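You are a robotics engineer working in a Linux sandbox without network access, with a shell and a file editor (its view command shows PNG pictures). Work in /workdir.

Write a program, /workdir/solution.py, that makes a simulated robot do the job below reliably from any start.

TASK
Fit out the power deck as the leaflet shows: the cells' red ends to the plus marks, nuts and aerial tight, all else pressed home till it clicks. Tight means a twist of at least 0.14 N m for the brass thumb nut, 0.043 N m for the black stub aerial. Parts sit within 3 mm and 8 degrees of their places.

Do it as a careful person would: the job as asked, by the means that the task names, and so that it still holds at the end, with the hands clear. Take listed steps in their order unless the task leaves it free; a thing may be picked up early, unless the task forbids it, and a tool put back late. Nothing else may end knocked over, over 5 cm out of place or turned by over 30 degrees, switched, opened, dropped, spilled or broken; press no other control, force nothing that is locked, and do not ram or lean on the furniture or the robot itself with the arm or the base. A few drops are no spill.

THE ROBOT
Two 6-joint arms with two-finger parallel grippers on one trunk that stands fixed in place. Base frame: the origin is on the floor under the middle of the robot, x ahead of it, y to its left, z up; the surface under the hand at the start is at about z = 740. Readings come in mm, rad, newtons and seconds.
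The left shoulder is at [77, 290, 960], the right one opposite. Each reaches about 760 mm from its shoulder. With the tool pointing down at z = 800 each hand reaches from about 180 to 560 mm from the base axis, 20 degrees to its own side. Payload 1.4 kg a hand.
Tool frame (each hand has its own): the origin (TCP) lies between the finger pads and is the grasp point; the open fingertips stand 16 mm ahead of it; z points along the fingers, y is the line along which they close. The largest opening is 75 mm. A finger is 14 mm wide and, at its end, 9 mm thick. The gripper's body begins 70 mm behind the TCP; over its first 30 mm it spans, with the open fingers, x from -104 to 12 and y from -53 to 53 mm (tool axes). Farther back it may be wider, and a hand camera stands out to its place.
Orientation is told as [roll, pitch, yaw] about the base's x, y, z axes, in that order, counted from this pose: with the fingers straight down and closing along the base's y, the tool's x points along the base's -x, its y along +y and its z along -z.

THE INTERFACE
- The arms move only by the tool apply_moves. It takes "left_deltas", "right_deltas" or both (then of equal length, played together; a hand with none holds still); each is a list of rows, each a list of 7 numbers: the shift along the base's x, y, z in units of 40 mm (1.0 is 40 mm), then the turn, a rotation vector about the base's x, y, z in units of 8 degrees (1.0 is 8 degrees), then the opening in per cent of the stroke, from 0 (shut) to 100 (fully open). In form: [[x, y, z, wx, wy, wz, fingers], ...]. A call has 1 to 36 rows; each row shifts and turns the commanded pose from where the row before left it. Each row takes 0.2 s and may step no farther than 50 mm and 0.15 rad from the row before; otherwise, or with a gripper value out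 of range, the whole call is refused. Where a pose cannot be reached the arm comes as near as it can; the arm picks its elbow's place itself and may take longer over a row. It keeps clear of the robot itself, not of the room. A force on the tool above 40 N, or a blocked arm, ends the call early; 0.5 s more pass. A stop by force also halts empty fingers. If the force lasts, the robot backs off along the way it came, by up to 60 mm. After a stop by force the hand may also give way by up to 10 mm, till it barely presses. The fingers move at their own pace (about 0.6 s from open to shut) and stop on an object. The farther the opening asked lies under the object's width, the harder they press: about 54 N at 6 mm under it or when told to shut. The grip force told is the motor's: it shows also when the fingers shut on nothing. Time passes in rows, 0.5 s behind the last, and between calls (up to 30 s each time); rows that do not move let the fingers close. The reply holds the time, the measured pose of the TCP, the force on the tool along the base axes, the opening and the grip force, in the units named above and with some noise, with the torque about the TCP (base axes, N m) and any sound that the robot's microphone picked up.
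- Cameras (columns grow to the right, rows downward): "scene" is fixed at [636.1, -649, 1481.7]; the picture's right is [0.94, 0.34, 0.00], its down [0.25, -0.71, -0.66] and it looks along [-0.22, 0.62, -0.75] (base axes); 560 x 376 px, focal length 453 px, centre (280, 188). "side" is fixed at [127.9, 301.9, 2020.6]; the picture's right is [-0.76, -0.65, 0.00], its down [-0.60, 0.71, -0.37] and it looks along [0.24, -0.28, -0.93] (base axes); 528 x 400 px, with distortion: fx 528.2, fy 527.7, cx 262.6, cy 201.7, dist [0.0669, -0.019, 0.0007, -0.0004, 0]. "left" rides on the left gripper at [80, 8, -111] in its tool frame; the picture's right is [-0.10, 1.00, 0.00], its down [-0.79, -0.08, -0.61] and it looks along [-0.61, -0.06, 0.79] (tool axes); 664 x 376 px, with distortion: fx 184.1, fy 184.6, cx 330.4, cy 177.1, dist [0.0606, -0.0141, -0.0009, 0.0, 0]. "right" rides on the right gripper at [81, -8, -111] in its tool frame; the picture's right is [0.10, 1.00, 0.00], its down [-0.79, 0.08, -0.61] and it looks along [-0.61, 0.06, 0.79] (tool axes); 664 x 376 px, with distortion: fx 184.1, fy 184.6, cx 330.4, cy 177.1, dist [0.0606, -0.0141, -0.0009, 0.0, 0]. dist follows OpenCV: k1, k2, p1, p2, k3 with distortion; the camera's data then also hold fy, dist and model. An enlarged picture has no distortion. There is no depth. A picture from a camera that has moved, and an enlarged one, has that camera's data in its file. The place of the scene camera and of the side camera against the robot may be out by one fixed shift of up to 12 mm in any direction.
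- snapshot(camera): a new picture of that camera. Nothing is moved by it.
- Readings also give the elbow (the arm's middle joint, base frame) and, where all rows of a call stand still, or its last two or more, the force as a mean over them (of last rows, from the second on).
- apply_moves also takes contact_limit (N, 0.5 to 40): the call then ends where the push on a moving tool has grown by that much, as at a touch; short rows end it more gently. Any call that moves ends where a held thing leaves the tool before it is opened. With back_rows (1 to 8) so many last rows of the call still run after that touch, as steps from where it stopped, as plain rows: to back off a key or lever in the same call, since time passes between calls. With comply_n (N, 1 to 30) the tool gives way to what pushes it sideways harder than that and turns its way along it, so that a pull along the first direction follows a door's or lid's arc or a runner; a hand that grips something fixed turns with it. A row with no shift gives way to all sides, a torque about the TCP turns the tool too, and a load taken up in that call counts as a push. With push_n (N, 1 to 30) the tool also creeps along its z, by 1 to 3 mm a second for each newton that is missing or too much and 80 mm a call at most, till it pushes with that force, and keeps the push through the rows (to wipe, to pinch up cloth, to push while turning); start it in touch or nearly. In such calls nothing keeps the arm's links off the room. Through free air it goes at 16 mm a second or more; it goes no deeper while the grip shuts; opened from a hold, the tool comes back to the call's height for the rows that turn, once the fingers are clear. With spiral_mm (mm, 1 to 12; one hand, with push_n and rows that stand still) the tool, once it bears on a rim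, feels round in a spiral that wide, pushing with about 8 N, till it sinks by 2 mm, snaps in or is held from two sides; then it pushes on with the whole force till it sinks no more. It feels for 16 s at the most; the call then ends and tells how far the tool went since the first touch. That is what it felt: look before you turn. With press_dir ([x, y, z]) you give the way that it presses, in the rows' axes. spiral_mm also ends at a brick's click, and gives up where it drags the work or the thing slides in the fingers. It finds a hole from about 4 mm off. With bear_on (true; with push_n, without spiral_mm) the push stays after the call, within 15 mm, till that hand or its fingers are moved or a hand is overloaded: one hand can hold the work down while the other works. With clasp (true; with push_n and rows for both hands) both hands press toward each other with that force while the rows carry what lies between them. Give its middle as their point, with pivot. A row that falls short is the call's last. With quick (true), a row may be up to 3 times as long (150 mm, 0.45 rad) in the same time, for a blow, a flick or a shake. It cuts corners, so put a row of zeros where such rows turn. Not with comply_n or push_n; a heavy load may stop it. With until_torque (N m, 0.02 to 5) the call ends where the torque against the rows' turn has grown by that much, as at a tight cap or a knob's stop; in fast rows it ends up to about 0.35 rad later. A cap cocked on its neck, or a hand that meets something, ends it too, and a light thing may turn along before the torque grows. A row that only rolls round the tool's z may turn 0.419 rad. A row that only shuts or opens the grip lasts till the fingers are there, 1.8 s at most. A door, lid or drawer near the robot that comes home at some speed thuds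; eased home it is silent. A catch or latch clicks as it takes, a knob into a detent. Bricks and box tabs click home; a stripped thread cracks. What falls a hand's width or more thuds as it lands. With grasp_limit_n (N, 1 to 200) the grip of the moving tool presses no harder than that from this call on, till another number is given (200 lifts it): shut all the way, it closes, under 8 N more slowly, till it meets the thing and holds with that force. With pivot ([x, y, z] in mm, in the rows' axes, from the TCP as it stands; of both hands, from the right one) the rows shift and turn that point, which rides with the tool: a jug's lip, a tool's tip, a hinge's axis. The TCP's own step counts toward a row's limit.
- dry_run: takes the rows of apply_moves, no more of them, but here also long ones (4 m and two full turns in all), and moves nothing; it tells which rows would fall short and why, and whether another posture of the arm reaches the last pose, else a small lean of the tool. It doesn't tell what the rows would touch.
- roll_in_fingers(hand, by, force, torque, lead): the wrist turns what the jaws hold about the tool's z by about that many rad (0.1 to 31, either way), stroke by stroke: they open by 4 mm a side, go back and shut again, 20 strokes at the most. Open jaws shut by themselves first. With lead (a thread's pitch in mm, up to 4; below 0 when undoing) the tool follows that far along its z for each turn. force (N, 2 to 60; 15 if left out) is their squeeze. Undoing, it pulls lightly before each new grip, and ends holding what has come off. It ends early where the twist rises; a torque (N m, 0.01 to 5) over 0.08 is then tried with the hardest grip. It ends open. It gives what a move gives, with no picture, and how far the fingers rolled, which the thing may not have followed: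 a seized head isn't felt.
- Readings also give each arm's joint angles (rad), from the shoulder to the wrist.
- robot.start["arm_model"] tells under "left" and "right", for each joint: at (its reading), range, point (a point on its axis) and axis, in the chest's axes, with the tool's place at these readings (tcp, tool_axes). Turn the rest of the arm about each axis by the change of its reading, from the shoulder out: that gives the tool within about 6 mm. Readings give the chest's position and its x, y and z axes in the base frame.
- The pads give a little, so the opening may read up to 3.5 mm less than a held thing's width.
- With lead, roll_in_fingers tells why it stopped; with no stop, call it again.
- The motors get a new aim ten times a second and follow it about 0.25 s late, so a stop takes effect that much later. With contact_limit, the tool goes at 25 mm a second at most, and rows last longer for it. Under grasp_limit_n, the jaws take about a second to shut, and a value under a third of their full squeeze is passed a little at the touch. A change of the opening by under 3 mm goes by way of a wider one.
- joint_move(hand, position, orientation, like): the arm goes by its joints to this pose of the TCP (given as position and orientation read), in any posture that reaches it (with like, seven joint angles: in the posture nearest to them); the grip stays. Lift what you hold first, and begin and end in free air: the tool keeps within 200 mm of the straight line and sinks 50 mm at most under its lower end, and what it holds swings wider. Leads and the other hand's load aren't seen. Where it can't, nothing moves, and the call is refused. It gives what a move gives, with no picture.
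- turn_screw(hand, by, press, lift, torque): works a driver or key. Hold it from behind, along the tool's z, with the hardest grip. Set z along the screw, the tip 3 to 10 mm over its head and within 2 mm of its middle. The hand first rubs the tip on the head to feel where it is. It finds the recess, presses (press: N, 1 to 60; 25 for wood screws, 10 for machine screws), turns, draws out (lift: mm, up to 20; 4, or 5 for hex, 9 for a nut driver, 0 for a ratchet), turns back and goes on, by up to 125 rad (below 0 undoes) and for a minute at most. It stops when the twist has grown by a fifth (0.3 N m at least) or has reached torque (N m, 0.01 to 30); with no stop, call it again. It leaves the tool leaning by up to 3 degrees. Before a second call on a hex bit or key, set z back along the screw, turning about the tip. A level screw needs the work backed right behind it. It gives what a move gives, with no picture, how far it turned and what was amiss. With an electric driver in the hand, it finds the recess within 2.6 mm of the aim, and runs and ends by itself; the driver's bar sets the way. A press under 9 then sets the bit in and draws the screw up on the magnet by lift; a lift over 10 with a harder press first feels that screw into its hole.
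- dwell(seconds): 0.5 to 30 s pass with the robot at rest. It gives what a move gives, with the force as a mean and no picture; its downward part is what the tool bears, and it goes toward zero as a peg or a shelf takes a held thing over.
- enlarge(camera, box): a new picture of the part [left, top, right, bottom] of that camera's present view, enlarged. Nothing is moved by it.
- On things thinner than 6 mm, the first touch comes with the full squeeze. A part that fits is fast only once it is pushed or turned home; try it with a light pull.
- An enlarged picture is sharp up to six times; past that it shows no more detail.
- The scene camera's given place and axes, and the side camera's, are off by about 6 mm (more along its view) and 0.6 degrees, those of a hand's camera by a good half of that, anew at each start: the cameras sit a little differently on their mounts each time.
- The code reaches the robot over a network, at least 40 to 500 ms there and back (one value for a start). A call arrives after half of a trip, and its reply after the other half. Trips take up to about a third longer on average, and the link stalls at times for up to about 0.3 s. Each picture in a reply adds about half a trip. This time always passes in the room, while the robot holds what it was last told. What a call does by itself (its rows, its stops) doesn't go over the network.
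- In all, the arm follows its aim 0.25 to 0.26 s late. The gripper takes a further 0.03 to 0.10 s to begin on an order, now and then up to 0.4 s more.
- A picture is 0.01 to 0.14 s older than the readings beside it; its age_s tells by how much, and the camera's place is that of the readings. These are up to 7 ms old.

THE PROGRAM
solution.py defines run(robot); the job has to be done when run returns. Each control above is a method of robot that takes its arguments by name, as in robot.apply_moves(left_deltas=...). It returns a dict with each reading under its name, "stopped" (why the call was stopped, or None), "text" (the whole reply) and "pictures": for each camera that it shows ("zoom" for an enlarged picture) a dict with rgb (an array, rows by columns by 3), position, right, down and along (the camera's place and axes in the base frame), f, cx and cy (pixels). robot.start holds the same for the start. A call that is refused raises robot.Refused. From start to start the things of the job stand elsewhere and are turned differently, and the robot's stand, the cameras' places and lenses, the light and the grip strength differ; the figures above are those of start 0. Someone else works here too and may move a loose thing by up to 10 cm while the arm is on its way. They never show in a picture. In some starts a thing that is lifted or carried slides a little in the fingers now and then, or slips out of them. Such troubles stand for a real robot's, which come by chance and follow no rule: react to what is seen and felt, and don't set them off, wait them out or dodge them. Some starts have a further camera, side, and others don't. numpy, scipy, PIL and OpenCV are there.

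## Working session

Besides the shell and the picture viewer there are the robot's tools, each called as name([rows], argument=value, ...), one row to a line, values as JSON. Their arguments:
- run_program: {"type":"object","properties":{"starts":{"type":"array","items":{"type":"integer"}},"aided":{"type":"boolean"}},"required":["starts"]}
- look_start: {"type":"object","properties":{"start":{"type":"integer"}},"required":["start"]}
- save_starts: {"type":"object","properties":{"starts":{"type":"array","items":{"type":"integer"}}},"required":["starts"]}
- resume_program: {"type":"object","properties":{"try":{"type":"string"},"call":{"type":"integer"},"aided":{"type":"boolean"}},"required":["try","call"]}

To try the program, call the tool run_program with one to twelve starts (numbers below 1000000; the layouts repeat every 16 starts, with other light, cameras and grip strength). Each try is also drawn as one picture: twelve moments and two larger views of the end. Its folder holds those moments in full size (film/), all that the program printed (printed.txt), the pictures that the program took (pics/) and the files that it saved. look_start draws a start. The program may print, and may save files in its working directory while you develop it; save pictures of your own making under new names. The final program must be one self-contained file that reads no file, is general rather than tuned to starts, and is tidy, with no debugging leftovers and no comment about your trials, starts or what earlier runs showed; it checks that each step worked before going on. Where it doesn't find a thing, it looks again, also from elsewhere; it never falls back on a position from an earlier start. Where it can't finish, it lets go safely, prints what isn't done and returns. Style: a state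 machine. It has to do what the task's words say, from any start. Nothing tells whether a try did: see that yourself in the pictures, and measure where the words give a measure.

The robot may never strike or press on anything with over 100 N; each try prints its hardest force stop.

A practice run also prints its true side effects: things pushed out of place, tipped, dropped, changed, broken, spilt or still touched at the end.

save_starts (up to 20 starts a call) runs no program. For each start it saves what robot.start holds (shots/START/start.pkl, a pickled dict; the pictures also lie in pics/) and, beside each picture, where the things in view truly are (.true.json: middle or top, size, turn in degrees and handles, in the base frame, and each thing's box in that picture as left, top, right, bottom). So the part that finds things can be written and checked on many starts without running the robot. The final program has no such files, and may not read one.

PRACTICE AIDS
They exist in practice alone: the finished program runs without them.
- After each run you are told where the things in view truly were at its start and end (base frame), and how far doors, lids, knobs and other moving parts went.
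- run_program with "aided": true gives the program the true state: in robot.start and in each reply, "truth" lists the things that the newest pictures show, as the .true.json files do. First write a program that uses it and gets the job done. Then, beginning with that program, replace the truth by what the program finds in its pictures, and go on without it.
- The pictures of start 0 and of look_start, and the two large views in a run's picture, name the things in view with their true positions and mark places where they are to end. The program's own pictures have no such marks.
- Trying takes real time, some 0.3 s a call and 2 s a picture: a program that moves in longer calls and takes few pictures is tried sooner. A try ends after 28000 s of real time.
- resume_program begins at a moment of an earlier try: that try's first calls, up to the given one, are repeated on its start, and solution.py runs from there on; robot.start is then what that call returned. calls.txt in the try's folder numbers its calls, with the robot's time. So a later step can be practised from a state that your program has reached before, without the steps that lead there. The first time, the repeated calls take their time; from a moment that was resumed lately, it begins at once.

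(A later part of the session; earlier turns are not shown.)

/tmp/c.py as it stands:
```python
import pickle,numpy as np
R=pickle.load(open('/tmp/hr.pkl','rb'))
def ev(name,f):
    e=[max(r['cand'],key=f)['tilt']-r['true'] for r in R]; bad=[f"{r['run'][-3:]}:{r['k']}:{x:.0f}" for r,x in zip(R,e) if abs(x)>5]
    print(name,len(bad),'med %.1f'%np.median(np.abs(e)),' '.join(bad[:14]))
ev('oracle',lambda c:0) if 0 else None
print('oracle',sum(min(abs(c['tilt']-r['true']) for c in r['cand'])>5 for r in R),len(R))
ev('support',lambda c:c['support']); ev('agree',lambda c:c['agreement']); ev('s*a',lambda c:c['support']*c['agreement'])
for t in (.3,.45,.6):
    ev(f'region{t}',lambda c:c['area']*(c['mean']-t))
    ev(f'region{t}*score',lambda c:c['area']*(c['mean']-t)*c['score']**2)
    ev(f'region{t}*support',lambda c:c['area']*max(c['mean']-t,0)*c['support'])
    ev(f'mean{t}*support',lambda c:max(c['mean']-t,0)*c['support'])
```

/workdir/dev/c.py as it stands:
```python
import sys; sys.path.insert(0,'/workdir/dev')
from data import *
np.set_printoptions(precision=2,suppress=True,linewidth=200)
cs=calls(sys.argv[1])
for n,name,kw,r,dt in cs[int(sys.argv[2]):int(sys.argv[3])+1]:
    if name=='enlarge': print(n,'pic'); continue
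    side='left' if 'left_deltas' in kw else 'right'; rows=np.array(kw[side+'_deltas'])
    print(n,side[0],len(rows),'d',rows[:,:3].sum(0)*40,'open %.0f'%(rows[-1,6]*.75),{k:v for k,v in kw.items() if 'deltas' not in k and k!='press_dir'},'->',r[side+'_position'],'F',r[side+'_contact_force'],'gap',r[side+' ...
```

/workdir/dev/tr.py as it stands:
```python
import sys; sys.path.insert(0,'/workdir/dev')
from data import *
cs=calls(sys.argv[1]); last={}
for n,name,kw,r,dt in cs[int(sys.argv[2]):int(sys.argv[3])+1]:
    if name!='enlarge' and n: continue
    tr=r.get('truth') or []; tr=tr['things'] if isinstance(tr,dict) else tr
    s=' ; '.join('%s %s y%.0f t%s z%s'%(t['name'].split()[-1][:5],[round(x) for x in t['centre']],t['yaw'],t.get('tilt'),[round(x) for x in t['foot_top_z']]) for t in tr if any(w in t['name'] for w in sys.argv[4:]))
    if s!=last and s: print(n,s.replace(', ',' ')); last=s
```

```bash
cd /workdir && cat src/f_arm.py
```

```text
# ---------------------------------------------------------------------------
# The arms. The motors' readings are some degrees off, so each arm learns its
# own errors from its pictures of the deck; all other code uses true poses.
# ---------------------------------------------------------------------------

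class ArmModel:
    """Where the tool and its camera truly are at given joint readings."""

    FOOT, OFFSET, SAG, PLAY, MOUNT = slice(0, 6), slice(6, 12), slice(12, 16), slice(16, 22), slice(22, 28)
    SPREAD = np.r_[25, 25, 12, 1 * DEG, 1 * DEG, 3 * DEG, [2 * DEG] * 6, [1.5 * DEG] * 4,
                   [0.08 * DEG] * 6, 3, 3, 6, [0.35 * DEG] * 3]

    def __init__(self, kinematics, told_mount):
        self.kinematics, self.told_mount = kinematics, told_mount
        self.covariance = np.diag(self.SPREAD ** 2)
        self.sightings, self.barred = [], []
        self.set_errors(np.zeros(len(self.SPREAD)))

    def set_errors(self, errors):
        """From the errors follow `foot`, how the whole arm is displaced, and `mount`, the camera's pose in the tool's frame."""
        at = pose(self.kinematics.points[0])
        self.errors, self.foot = errors, at @ twist(errors[self.FOOT]) @ inv(at)
        self.mount = self.told_mount @ twist(errors[self.MOUNT])

    def loads(self, q):
        """About what torque the arm's own weight puts on joints 2 to 5."""
        tool, points, axes = self.kinematics.frames(q)
        weights = np.array([1, 1, 0.6, 1]) / 1000
        middles = np.array([(points[1] + points[2]) / 2, (points[2] + points[3]) / 2, points[4], apply(tool, [0, 0, -100])])
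        levers = np.array([weights[j - 1:] @ (middles[j - 1:] - points[j]) for j in range(1, 5)])
        return axes[1:5, 1] * levers[:, 0] - axes[1:5, 0] * levers[:, 1]

    def bend(self, q, sense):
        return self.errors[self.OFFSET] + self.errors[self.PLAY] * sense + np.r_[0, self.errors[self.SAG] * self.loads(q), 0]

    def tool(self, q, sense):
        return self.foot @ self.kinematics.forward(q + self.bend(q, sense))

    def joints(self, tool, sense):
        """The readings at which the tool is truly at this pose; None if it is out of reach."""
        true = self.kinematics.inverse(inv(self.foot) @ tool)
        return None if true is None else true - self.bend(true - self.bend(true, sense), sense)

    def margin(self, tool):
        """How far the nearest joint is from its end at this pose; negative if the arm cannot or could not get there."""
        told = inv(self.foot) @ tool
        true = self.kinematics.inverse(told)
        if true is None or any(norm(tool[:3, 3] - other[:3, 3]) < 20 and apart(tool, other) < 25 for other in self.barred):
            return -1.0
        readings = true - self.errors[self.OFFSET]
        room = self.room_to_body(told)
        if room < 0 or (room < 30 and self.room_to_body(self.kinematics.forward(readings)) < 0):
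            return -1.0
        return self.kinematics.margin(readings)

    def room_to_body(self, tool):
        """How far the gripper keeps from the trunk, the arms' feet and the beam under them, which only the camera may pass over."""
        corners = gripper(20).corners
        x, y, z = apply(tool, corners).T
        x, y = x - self.kinematics.foot[0], np.abs(y) - abs(self.kinematics.foot[1])
        beam = np.maximum(x - 105, np.maximum(y - 120, z - np.where(corners[:, 0] > 50, 857, 885)))
        trunk = np.maximum(x - np.where(z > 960, 60, 10), y - 30)
        return min(beam.min(), trunk.min(), np.hypot(x, y).min() - 58)

    def predict(self, q, sense, where):
        """A thing's pose in the camera's frame and its derivative by the errors; q is None for the tool's own fingers."""
        slopes = np.zeros((6, len(self.SPREAD)))
        if q is None:
            seen = inv(self.mount) @ where
        else:
            tool, points, axes = self.kinematics.frames(q + self.bend(q, sense))
            camera = self.foot @ tool @ self.mount
            seen, points, axes = inv(camera) @ where, apply(self.foot, points), axes @ self.foot[:3, :3].T
            joints = np.vstack([np.cross(axes, where[:3, 3] - points).T, axes.T])
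            slopes[:, self.FOOT] = motion_at(where[:3, 3] - points[0])
            slopes[:, self.OFFSET], slopes[:, self.PLAY] = joints, joints * sense
            slopes[:, self.SAG] = joints[:, 1:5] * self.loads(q)
            slopes = np.kron(np.eye(2), camera[:3, :3].T) @ slopes
        slopes[:, self.MOUNT] = motion_at(seen[:3, 3])
        return seen, -slopes

    def learn(self, q, sense, where, seen, covariance):
        """Take in that a thing at `where` showed at `seen`, and solve for the errors again."""
        self.sightings.append((q, sense, where, seen, np.linalg.inv(covariance)))
        for width in (1e4, 100, 15) if len(self.sightings) < 12 else (15,):
            information, pull = np.diag(self.SPREAD ** -2), -self.errors / self.SPREAD ** 2
            for q, sense, where, seen, weight in self.sightings:
                expected, slopes = self.predict(q, sense, where)
                miss = difference(expected, seen)
                weighted = slopes.T @ weight / (1 + miss @ weight @ miss / width)
                information, pull = information + weighted @ slopes, pull + weighted @ miss
            self.covariance = np.linalg.inv(information)
            self.set_errors(self.errors + self.covariance @ pull)


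class Trouble(Exception):
    """An arm did not get where it was sent."""


class Slip(Trouble):
    """A part has left the fingers."""


class Ear:
    """Keeps count of the clicks of parts going home and the pops of parts coming loose, and notes where the last pop was."""

    def __init__(self):
        self.clicks = self.pops = self.last_click = 0
        self.popped_at = None

    def hear(self, sounds, place):
        for sound in sounds.split(', '):
            if sound in ('snap', 'click'):
                self.last_click = self.clicks = self.clicks + 1
            elif sound == 'pop':
                self.last_click, self.pops, self.popped_at = 0, self.pops + 1, place


class Hand:
    """One arm with its gripper and camera.

    `aim` is the commanded pose, `sense` the side of its play that each joint lies on, and `drift` what the last
    picture showed of an error that the model does not explain.
    """

    STROKE = 75.0
    STIFFNESS = 2.2        # newtons for each mm that the commanded pose lies beyond a touch
    WRIST_STIFFNESS = 10   # N m for each rad
    GIVE = 0.16            # mm for each newton that the arm bends unseen by its motors

    def __init__(self, robot, side, ear):
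        self.robot, self.side, self.ear = robot, side, ear
        self.kinematics = Kinematics(robot.start, side)
        self.lens = robot.start['pictures'][side]
        self.q, self.sense, self.drift = np.array(robot.start[side + '_joint angles'])[JOINTS], np.zeros(6), np.zeros(3)
        self.opening, self.balance, self.held = self.STROKE, np.ones(3), None
        self.note(robot.start)
        self.aim = self.reading
        self.model = ArmModel(self.kinematics, inv(self.reading) @ Picture(self.lens).told)

    def note(self, reply, corners=()):
        """Take in a reply; `corners` are joint readings that the arm has passed on its way."""
        self.time, self.gap, self.squeeze = reply['t'], reply[self.side + '_finger_gap'], reply[self.side + '_grip_force']
        self.force = np.array(reply.get(self.side + '_mean force', reply[self.side + '_contact_force']))
        self.torque = np.array(reply[self.side + '_wrist_torque'])
        self.reading = tool_pose(reply[self.side + '_position'], reply[self.side + '_orientation'])
        now = self.kinematics.inverse(self.reading)
        for q in (*corners, np.array(reply[self.side + '_joint angles'])[JOINTS] if now is None else now):
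            self.q, self.sense = q, np.clip(self.sense + (q - self.q) / (0.1 * DEG), -1, 1)

    @property
    def bent(self):
        """The shift by which the arm gives way as it presses down."""
        return -DOWN * self.GIVE * max(0.0, self.force[2] - 1.5)

    @property
    def tool(self):
        return shifted(self.model.tool(self.q, self.sense), self.drift + self.bent)

    @property
    def camera(self):
        return self.tool @ self.model.mount

    @property
    def lag(self):
        """The shift and turn by which the commanded pose lies beyond the readings."""
        return (difference(self.reading, self.aim).reshape(2, 3) @ self.model.foot[:3, :3].T).ravel()

    @property
    def commanded(self):
        """Where the tool would be if nothing held it back."""
        return moved(shifted(self.tool, -self.bent), self.lag)

    @property
    def twist(self):
        """The torque with which the last joint turns clockwise, reckoned from how far it stays behind."""
        return self.WRIST_STIFFNESS * self.kinematics.axes[5, 2] * (self.q[5] - self.kinematics.inverse(self.aim)[5])

    @property
    def deck_sightings(self):
        return sum(q is not None for q, *_ in self.model.sightings)

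    @property
    def home(self):
        """A pose out of the way of the work and of the other arm."""
        side = np.sign(self.kinematics.foot[1])
        return self.model.foot @ pose(self.kinematics.foot + [175, side * 130, 1000], rot_z(side * 0.5) @ TOOL_DOWN)

    def play(self, steps, corners=(), **options):
        """Send steps of the commanded pose, in mm and rad along the axes of the readings."""
        percent = float(np.clip(100 * self.opening / self.STROKE, 0, 100))
        for first in range(0, len(steps), 36):
            batch = steps[first:first + 36]
            rows = [[*(step[:3] / 40).tolist(), *(step[3:] / (8 * DEG)).tolist(), percent] for step in batch]
            reply = self.robot.apply_moves(**{self.side + '_deltas': rows}, **options)
            self.note(reply, [q for row, q in corners if first <= row < first + 36])
            self.ear.hear(reply.get('heard', ''), self.tool[:3, 3])
            self.aim = functools.reduce(moved, batch, self.aim)
            why = reply['stopped'] or next((key for key in reply if 'out of reach' in key), '')
            if why or 'heard' in reply: log('   said', why[:90], reply.get('heard', ''))  # dev
            if why:
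                self.aim = self.reading
            if self.held and self.gap < self.held.width - 5:
                self.held = None
                raise Slip('a part slipped out of the fingers')
            if why and (self.held or 'left the tool' not in why):
                raise Trouble(why)
            if why:
                break

    def joints(self, tool):
        q = self.model.joints(shifted(tool, -self.drift), self.sense)
        if q is None:
            raise Trouble('a pose is out of reach')
        return q

    def follow(self, joints, corners=(), **options):
        """Play a path given as joint readings, from where the arm is."""
        poses, steps = [self.aim] + [self.kinematics.forward(q) for q in joints], []
        for step in (difference(a, b) for a, b in zip(poses, poses[1:])):
            parts = math.ceil(max(norm(step[:3]) / 49, norm(step[3:]) / 0.148, 0.1))
            steps += [step / parts] * parts
        self.play(steps, corners, **options)

    def line(self, target, pace=10.0, **options):
        """Move straight to a pose, by about `pace` mm a row, easing in and out."""
        start = self.commanded
        way, bend = difference(start, target), np.abs(self.joints(target) - self.joints(start))[:4].max()
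        rows = math.ceil(1.2 * max(norm(way[:3]), 100 * norm(way[3:]), 220 * bend, 0.1) / pace)
        self.follow([self.joints(moved(start, way * share)) for share in eased(rows)], **options)

    def path(self, targets):
        """Joint readings, row by row, that lead through these poses and ease in and out at each; and the corners."""
        path, corners = [self.q], []
        for target in targets:
            start, end = path[-1], self.joints(target)
            rows = math.ceil(1.5 * max(self.kinematics.length(start, end), np.abs(end - start)[:3].max() / 0.16)) + 1
            corners.append((len(path) - 1, start))
            path += [start + (end - start) * share for share in eased(rows)]
        return path[1:], corners

    def swing(self, *targets):
        """Move through free air, by the joints."""
        self.drift = np.zeros(3)
        self.follow(*self.path(targets))
        if not self.near(targets[-1]):
            self.play([np.zeros(6)] * 4)
        if not self.near(targets[-1]):
            self.aim = self.reading
            raise Trouble('the arm fell short')
        self.aim = moved(self.aim, 0.2 * difference(self.aim, self.reading))

    def near(self, target):
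        miss = difference(self.tool, target)
        return norm(miss[:3]) < 15 and norm(miss[3:]) < 5 * DEG

    def shift(self, by, **options):
        """Shift the commanded pose, whatever the arm has done so far."""
        self.line(shifted(self.commanded, by), **options)

    def settle(self, target, within=0.5):
        """Move straight to a pose, and make up for what the joints' friction leaves undone."""
        self.line(target)
        for _ in range(2):
            miss = difference(self.tool, target)[:3]
            if norm(miss[:2]) < within and abs(miss[2]) < 2:
                break
            self.shift(0.5 * miss)

    def advance(self, target, way=DOWN, step=3.0):
        """Go along a line to a pose in short steps, or till the tool meets something. Tells whether it met something."""
        free = np.clip(self.force[2], 1, 3)
        for _ in range(40):
            before = self.tool
            miss = difference(before, target)[:3]
            ahead = miss @ way
            if ahead < 0.6:
                break
            stride = min(step, ahead)
            self.shift(way * stride + 0.4 * (miss - ahead * way))
            held_back = self.lag[:3] @ way > 2.6 and difference(before, self.tool)[:3] @ way < 0.5 * stride + 0.1
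            if held_back or self.force[2] > free + 2.8:
                return True
        return False

    def bear(self, force):
        """Lean straight down, on what the tool touches, with about so many newtons."""
        for _ in range(3):
            if abs(force - self.force[2]) > 1.3:
                self.shift(DOWN * np.clip((force - self.force[2]) / self.STIFFNESS, -10, 3))

    def press(self, most):
        """Push down ever harder, up to so many newtons or till something clicks."""
        clicks = self.ear.clicks
        for _ in range(20):
            if self.ear.clicks > clicks or self.force[2] > most:
                break
            self.shift(DOWN * 2.2)
            log('    push', self.tool[2, 3] - DECK_Z, self.force, self.lag[:3], self.gap)  # dev

    def grip(self, opening, squeeze=200):
        self.opening = opening
        self.play([np.zeros(6)], grasp_limit_n=squeeze)

    def look(self, point, width):
        """An enlarged picture from this hand's camera, centred on a point and about so many mm wide there."""
        lens = self.lens
        matrix = np.array([[lens['f'], 0, lens['cx']], [0, lens.get('fy', lens['f']), lens['cy']], [0, 0, 1]])
        seen = apply(inv(self.camera), [point])
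        middle = cv2.projectPoints(seen, np.zeros(3), np.zeros(3), matrix, np.array(lens.get('dist', [0.0] * 5)))[0].ravel()
        size = np.array(lens['rgb'].shape[1::-1])
        half = size / np.clip(size[0] / lens['f'] * norm(seen) / width, 1.2, 6) / 2
        middle = np.clip(middle, half, size - half)
        reply = self.robot.enlarge(camera=self.side, box=[*(middle - half).tolist(), *(middle + half).tolist()])
        return Picture(reply['pictures']['zoom'], self.balance)

    def blockers(self):
        """What of the hand itself is in its camera's way."""
        return [(hand_in_view(round(self.gap)), inv(self.model.mount), 1.0)]

    def bulk(self):
        """The shape of the hand with what it holds, in the tool's frame."""
        shape = gripper(round(max(self.gap, self.opening)))
        return Shape(shape.solids + [self.held.kind.bounds.placed(self.held.pose)], 50) if self.held else shape

    def sight(self, picture, shape, where, blockers=(), on_tool=False):
        """Match a shape whose true pose is known, and learn the arm's errors from it. Tells whether it matched."""
        q, common = (None, ([0.15, 0.3, 1.0], 0.5)) if on_tool else (self.q, (0.25, 0.08))
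        where = where if on_tool else shifted(where, -self.bent)
        guess, slopes = self.model.predict(q, self.sense, where)
        covariance = slopes @ self.model.covariance @ slopes.T + np.linalg.inv(spread(guess, 0.7, 0.2))
        fit = locate(picture, shape, guess, covariance, blockers, good=0.7)
        log('sight', self, fit, guess)  # dev
        if fit.score < (0.55 if apart(guess, fit.pose) < 4 else 0.68) or fit.count < (60 if on_tool else 150):
            return False
        drift = np.diag([0.0 if on_tool else 0.6 ** 2] * 3 + [0] * 3)
        doubt = fit.doubt(*common) + drift
        self.model.learn(q, self.sense, where, fit.pose, doubt)
        miss = difference(self.model.predict(q, self.sense, where)[0], fit.pose)
        self.drift = -self.camera[:3, :3] @ (drift @ np.linalg.solve(doubt, miss))[:3]
        return True
```

```bash
cd /workdir && export OPENBLAS_NUM_THREADS=1 && python3 dev/c.py 024_start364 845 870 | cut -c1-220; python3 dev/tr.py 024_start364 780 1010 receiver aerial | cut -c1-200; cat dev/sheet.py | head -20; grep -n "RECEIVER\b" -A8 src/e_kit.py | head -70
```

```text
845 l 1 d [0. 0. 0.] open 0 {'grasp_limit_n': 38} -> [350.6, 209.2, 795.2] F [-1.2, 0.3, 0.1] gap 12.4 29.2  
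846 l 1 d [ 0.44  0.86 -0.99] open 0 {} -> [350.7, 208.9, 794.7] F [0.1, 0.1, 3.5] gap 12.5 29.5  
847 l 1 d [-0.09 -0.08 -0.17] open 0 {} -> [350.6, 208.9, 794.2] F [-1.9, -0.1, 0.2] gap 12.5 29.6  
848 l 1 d [-0.1  -0.1  -0.13] open 0 {} -> [350.3, 208.5, 794.1] F [-1.4, -0.1, 1.1] gap 12.5 29.4  
849 l 1 d [-1.34 -0.84 -1.23] open 0 {} -> [350.4, 208.8, 794.0] F [-0.3, -0.3, 3.8] gap 12.5 29.2  
850 l 1 d [-0.1  -0.01 -2.21] open 0 {} -> [349.7, 208.0, 793.6] F [-0.4, 0.8, 10.5] gap 12.5 28.9  
851 l 1 d [-0.08 -0.01 -2.22] open 0 {} -> [349.5, 207.7, 793.1] F [0.5, 1.6, 15.0] gap 12.5 28.8  
852 l 1 d [-0.61 -0.78  5.59] open 0 {} -> [350.0, 207.4, 794.2] F [2.3, 0.3, 2.0] gap 12.5 28.9  
853 l 1 d [0. 0. 0.] open 20 {'grasp_limit_n': 200} -> [349.1, 208.2, 794.5] F [1.3, 0.2, -0.2] gap 19.6 0.1  
854 l 9 d [ 0.12  0.04 59.29] open 20 {} -> [348.3, 208.4, 852.7] F [-0.7, -1.0, -0.9] gap 19.6 0.0  
855 pic
856 l 8 d [-10.53  14.84 -60.96] open 8 {} -> [338.6, 221.9, 794.0] F [-2.0, 2.5, 6.5] gap 7.1 0.0  
857 pic
858 l 1 d [0. 0. 0.] open 0 {'grasp_limit_n': 200} -> [337.9, 223.2, 792.8] F [-1.6, -0.3, 0.4] gap 0.0 41.4  
859 l 1 d [-0.68 -0.99 -7.68] open 0 {} -> [337.3, 222.5, 784.8] F [-0.6, 0.0, 0.6] gap 0.0 41.4  
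860 l 1 d [ 0.3  -1.    0.55] open 0 {} -> [337.3, 221.2, 785.0] F [0.1, 0.6, 0.2] gap 0.0 41.2  
861 l 1 d [ 0.28 -0.45  0.48] open 0 {} -> [337.6, 220.7, 785.1] F [-1.2, 0.6, 0.4] gap 0.0 41.2  
862 l 1 d [ 0.11 -0.17 -2.99] open 0 {} -> [337.1, 220.2, 782.7] F [-2.5, 0.7, 1.5] gap 0.0 41.6  
863 l 1 d [ 0.44  0.02 -2.95] open 0 {} -> [336.8, 220.5, 781.2] F [-2.2, 1.7, 4.0] gap 0.0 41.3  
864 l 1 d [-0.08 -0.04 -2.13] open 0 {} -> [336.5, 220.4, 780.7] F [-1.0, 1.8, 13.2] gap 0.0 41.3  snap
865 l 3 d [-2.84  0.6  17.63] open 0 {} -> [335.2, 220.8, 794.7] F [0.6, -0.2, 0.1] gap 0.0 41.6  pop
866 l 1 d [0. 0. 0.] open 8 {'grasp_limit_n': 200} -> [334.3, 220.8, 794.4] F [0.2, -0.1, -0.2] gap 7.9 0.0  
867 pic
868 l 33 d [26.12 28.3  10.07] open 8 {} -> [361.4, 249.5, 806.3] F [0.4, 0.4, -0.1] gap 7.9 0.0  
869 pic
870 l 1 d [0. 0. 0.] open 0 {'grasp_limit_n': 200} -> [361.3, 249.4, 805.8] F [-0.8, 1.0, 0.4] gap 0.1 42.5  
781 recei [344 217 760] y-45 t0 z[749 770] ; aeria [577 378 771] y-140 t0 z[740 802]
796 recei [344 217 760] y-45 t0 z[749 770] ; aeria [338 223 817] y86 t0 z[786 848]
804 recei [344 217 760] y-45 t0 z[749 770] ; aeria [337 223 795] y86 t0 z[764 826]
807 recei [344 217 760] y-45 t0 z[749 770] ; aeria [350 211 805] y86 t0 z[773 836]
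819 recei [344 217 759] y-45 t0 z[749 770] ; aeria [350 211 798] y-34 t0 z[767 829]
855 recei [344 217 759] y-47 t0 z[749 770] ; aeria [350 211 795] y84 t0 z[764 826]
857 recei [344 217 760] y-47 t1 z[749 771] ; aeria [351 210 795] y84 t1 z[764 826]
867 recei [344 217 761] y-46 t3 z[750 773] ; aeria [351 209 796] y85 t3 z[765 828]
869 recei [344 217 761] y-46 t0 z[750 771] ; aeria [351 211 796] y85 t0 z[765 827]
898 recei [344 217 761] y-46 t0 z[750 771] ; aeria [351 210 796] y85 t0 z[765 827]
972 recei [345 216 761] y-46 t0 z[750 771] ; aeria [351 210 796] y85 t0 z[765 827]
986 recei [344 216 761] y-46 t0 z[750 771] ; aeria [351 210 796] y85 t0 z[765 827]
999 recei [345 216 761] y-46 t0 z[750 771] ; aeria [351 210 796] y85 t0 z[765 827]
import sys
sys.path.insert(0,'/workdir/dev')
from data import *
run,cols,cw,ch,sc=sys.argv[1],int(sys.argv[2]),int(sys.argv[3]),int(sys.argv[4]),float(sys.argv[5])
P=pictures(run); ns=[]
for a in sys.argv[6:]:
    if '-' in a: x,y=a.split('-'); ns+=[n for n in range(int(x),int(y)+1) if n in P]
    else: ns.append(int(a))
ims=[]
for n in ns:
    im=rgb(P[n]); y,x=max(0,(im.shape[0]-ch)//2),max(0,(im.shape[1]-cw)//2); ims.append(im[y:y+ch,x:x+cw])
sheet(ims,cols,labels=ns,scale=sc)
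233:RECEIVER = Kind('receiver', receiver_solids(), 1, [(Y, (0, 0, 8.5), (16, 21.8, 11)), (X, (0, 0, 8.5), (35.7, 16, 11))], 3, 5.7,
234-                button=(-9, 0, 15))
235-LINK = Kind('arming link', link_solids(), 2, [(axis, (0, 0, 14), (19.1, 12, 12)) for axis in (Y, X)], 7.5)
236-AERIAL = Kind('aerial', aerial_solids(), 0, [(Y, (0, 0, 17), (4, 13.8, 11))], 10.5, 5, 3.8,
237-              thread=Thread(13.8, 14.5, 8, 38, 0.043))
238-
239-# The leaflet, step by step
240:BOARD_SEAT, RECEIVER_SEAT = Seat(BOARD, (46, 19, 8)), Seat(RECEIVER, (30, -33, 0))
241-LEAFLET = [[BOARD_SEAT],
242-           [Seat(NUT, (-6, 0, 9.7), beside=(12.5, 0, 0)), Seat(NUT, (98, 0, 9.7), beside=(-12.5, 0, 0))],
243-           [Seat(CELL, (-66, 17, 4.3)), Seat(CELL, (-66, -17, 4.3))],
244-           [Seat(CLAMP, (-88, 0, 23.3))],
245-           [Seat(CHARGER, (26, 14, 1.7), BOARD_SEAT), *[Seat(DRIVER, (x, 14, 1.7), BOARD_SEAT) for x in (-44, -14)]],
246-           [Seat(BLUE_FUSE, (-4, -16, 1.7), BOARD_SEAT), Seat(RED_FUSE, (-26, -16, 1.7), BOARD_SEAT),
247-            Seat(RELAY, (22, -17, 1.7), BOARD_SEAT)],
248-           [RECEIVER_SEAT],
```

```bash
cd /workdir && export OPENBLAS_NUM_THREADS=1 && python3 dev/sheet.py 024_start364 2 664 376 1.0 855 857 867 869; grep -n "def receiver_solids" -A16 src/e_kit.py; grep -n "def aerial_solids" -A8 src/e_kit.py; grep -n "def gripper" -B2 -A26 src/*.py | cut -c1-170; for r in $(ls runs | grep ^024_); do echo $r; grep -E "said.*(pop|snap)|review|pushed" runs/$r/dbg.txt | awk '/pop/{f=1} f' | cut -c1-70 | tr -s ' ' | tr '\n' ';' | cut -c1-420; echo; done
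```

```text
77:def receiver_solids():
78-    return [box(0, 0, 35.65, 21.8, 0, 14.95, GREY, 1.6), cylinder(8.9, 0, 5.75, 14, 19.9, BRASS, 0.7, sides=16),
79-            patch(-7.9, 0, 15.85, 13.85, 15, WHITE)]
80-
81-
82-def link_solids():
83-    around, rings = np.arange(8) * math.pi / 4, []
84-    for a, z in [(0, 20.2), *[(a, 27.1) for a in np.linspace(0, math.pi, 7)], (math.pi, 20.2)]:
85-        radius = 4.6 + 1.8 * np.cos(around)
86-        rings.append(np.c_[radius * math.cos(a), 1.8 * np.sin(around), z + radius * math.sin(a)])
87-    return [box(0, 0, 14.15, 7.1, 0, 7.6, YELLOW), box(0, 0, 19.1, 12, 7.3, 21, YELLOW, 1.0),
88-            *[Solid(a, b, RED, smooth=True, trust=0.4, crease=0) for a, b in zip(rings, rings[1:])]]
89-
90-
91-def aerial_solids():
92-    return [cylinder(0, 0, 14.4, 0, 8.5, BRASS, 0.3, crease=0.6), cylinder(0, 0, 13.8, 8.5, 22.8, BLACK, crease=0),
93-            cylinder(0, 0, 13.8, 22.8, 31.3, BLACK, top=5.3, crease=0),
91:def aerial_solids():
92-    return [cylinder(0, 0, 14.4, 0, 8.5, BRASS, 0.3, crease=0.6), cylinder(0, 0, 13.8, 8.5, 22.8, BLACK, crease=0),
93-            cylinder(0, 0, 13.8, 22.8, 31.3, BLACK, top=5.3, crease=0),
94-            cylinder(0, 0, 5.6, 30.3, 62.6, BLACK, 0.6, top=4.65, sides=12, crease=0)]
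95-
96-
97-def stand_solids():
98-    return [box(0, 0, 124, 63.5, 0, 8, GREY), *[patch(x, 0, 2, 15, 8, BLACK) for x in (20, 48)],
99-            *[box(x, y, 6, 3, 8, 12, GREY, trust=0.4) for x in (-50, -6) for y in (-27.8, -8.1, 8.1, 27.8)]]
src/e_kit.py-129-
src/e_kit.py-130-@functools.lru_cache(None)
src/e_kit.py:131:def gripper(gap):
src/e_kit.py-132-    """The room taken by the fingers, the gripper's body, the wrist and the camera on its rod."""
src/e_kit.py-133-    steps = (16, 4.5, 7, -7, 9), (4.5, -13, 7.5, -31, 9.5), (-13, -30, 8.5, -46, 15), (-30, -48, 10, -62, 22), (-48, -62, 12, -104, 26)
src/e_kit.py-134-    fingers = [box((front + back) / 2, s * (gap + thick) / 2, front - back, thick, start, end, SLATE)
src/e_kit.py-135-               for end, start, front, back, thick in steps for s in (1, -1)]
src/e_kit.py-136-    camera = box(0, 0, 28, 46, -28, 1, SLATE).placed(pose([80, 0, -111], rot_y(-37.5 * DEG)))
src/e_kit.py-137-    return Shape(fingers + [box(-46, 0, 122, 114, -105, -62, SLATE), box(-44, 0, 76, 86, -210, -100, SLATE),
src/e_kit.py-138-                            box(35, 0, 100, 34, -150, -124, SLATE), camera], 50)
src/e_kit.py-139-
src/e_kit.py-140-
src/e_kit.py-141-class Kind:
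src/e_kit.py-142-    """A kind of thing: its shape, how it lies about, where the fingers can pinch it and how it goes in.
src/e_kit.py-143-
src/e_kit.py-144-    `fold` is how often a turn about z brings it back to itself (0: always). A pinch is the axis along which the
src/e_kit.py-145-    fingers close, and the middle and size of the box that they close on. Above `floor` a seated part is free to grip.
src/e_kit.py-146-    It meets its guides `entry` mm above its seat and is surely in them below `caught`. It is pressed home at `button`.
src/e_kit.py-147-    """
src/e_kit.py-148-
src/e_kit.py-149-    def __init__(self, name, solids, fold, pinches=(), floor=0.0, entry=7.0, caught=None, button=None, thread=None,
src/e_kit.py-150-                 lying=None, raised=0.0):
src/e_kit.py-151-        self.name, self.shape, self.fold, self.thread = name, Shape(solids, 0.8), fold, thread
src/e_kit.py-152-        self.floor, self.entry, self.caught = floor, entry, caught or entry - 2.7
src/e_kit.py-153-        self.pinches = [(axis, np.array(middle, float), np.array(size, float)) for axis, middle, size in pinches]
src/e_kit.py-154-        low, high = self.shape.corners.min(0), self.shape.corners.max(0)
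src/e_kit.py-155-        self.middle, self.radius, self.top = (low + high) / 2, norm(high - low) / 2, high[2]
src/e_kit.py-156-        self.button = button or (0, 0, self.top)
src/e_kit.py-157-        self.bounds = box(*self.middle[:2], *(high - low)[:2], low[2], high[2], GREY)
024_start259
1059 said pop;1109 review receiver;1117 said snap;1118 pushed True -0.08 [-2.1 -1.5 9.3];

024_start264
960 said pop;1010 review receiver;1016 said snap;1019 pushed True 0.4 [ 0.5 1.9 11.6];

024_start273
944 said pop;991 review receiver;999 said snap;1001 pushed True -0.08 [ 0.4 1.1 10.3];

024_start283

024_start295
1162 said pop;1205 review receiver;1214 said snap;1216 pushed True -1.11 [ 0.4 2.6 13. ];

024_start319

024_start320
1001 said pop;1064 review receiver;1072 said snap;1073 pushed True 0.62 [ 0.5 2.4 10.9];

024_start345
898 said pop;941 review receiver;948 said snap;949 pushed True 0.48 [-0.3 1.9 10. ];

024_start354
455 said pop;464 said snap;466 pushed True 0.72 [-0.6 0.8 10.9];514 said snap;543 said snap;574 said snap;741 said snap;819 said snap;850 said snap;876 said snap;905 said snap;969 said pop;1018 review receiver;1025 said snap;1027 pushed True -0.19 [ 1.1 2.3 10.2];

024_start358
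395 said pop;403 said snap;405 pushed True 0.74 [0.4 0.1 9.8];431 said snap;462 said snap;493 said snap;507 said pop;568 said snap;584 pushed True 0.95 [ 0.9 -5.1 28.2];587 review cell;599 pushed False 0.18 [ 2.6 -2.5 24.7];602 review clamp;608 said snap;610 pushed True 1.7 [ 0.3 -1. 13.1];684 said snap;713 said snap;728 pushed True 2.14 [-2.5 -5.3 25.4];776 said snap;803 said snap;843 said pop;897 review receiver;90

024_start364
811 said pop;855 review receiver;864 said snap;864 pushed True 0.66 [-1. 1.8 13.2];865 said pop;867 review red fuse;879 pushed False 1.3 [-0.3 3.7 26.4];882 review blue fuse;895 pushed False 0.02 [ 2. 2.8 25.6];898 review arming link;911 pushed False 0.12 [ 1.5 4.2 25.2];914 review relay;925 pushed False 2.05 [ 1.6 3.2 24.4];928 review driver;939 pushed False 1.57 [ 0.8 2.8 23.8];942 review driver;954 pushed False 1.

024_start365
833 said pop;874 review receiver;881 said snap;884 pushed True 0.8 [-1.5 -0.4 11. ];
```

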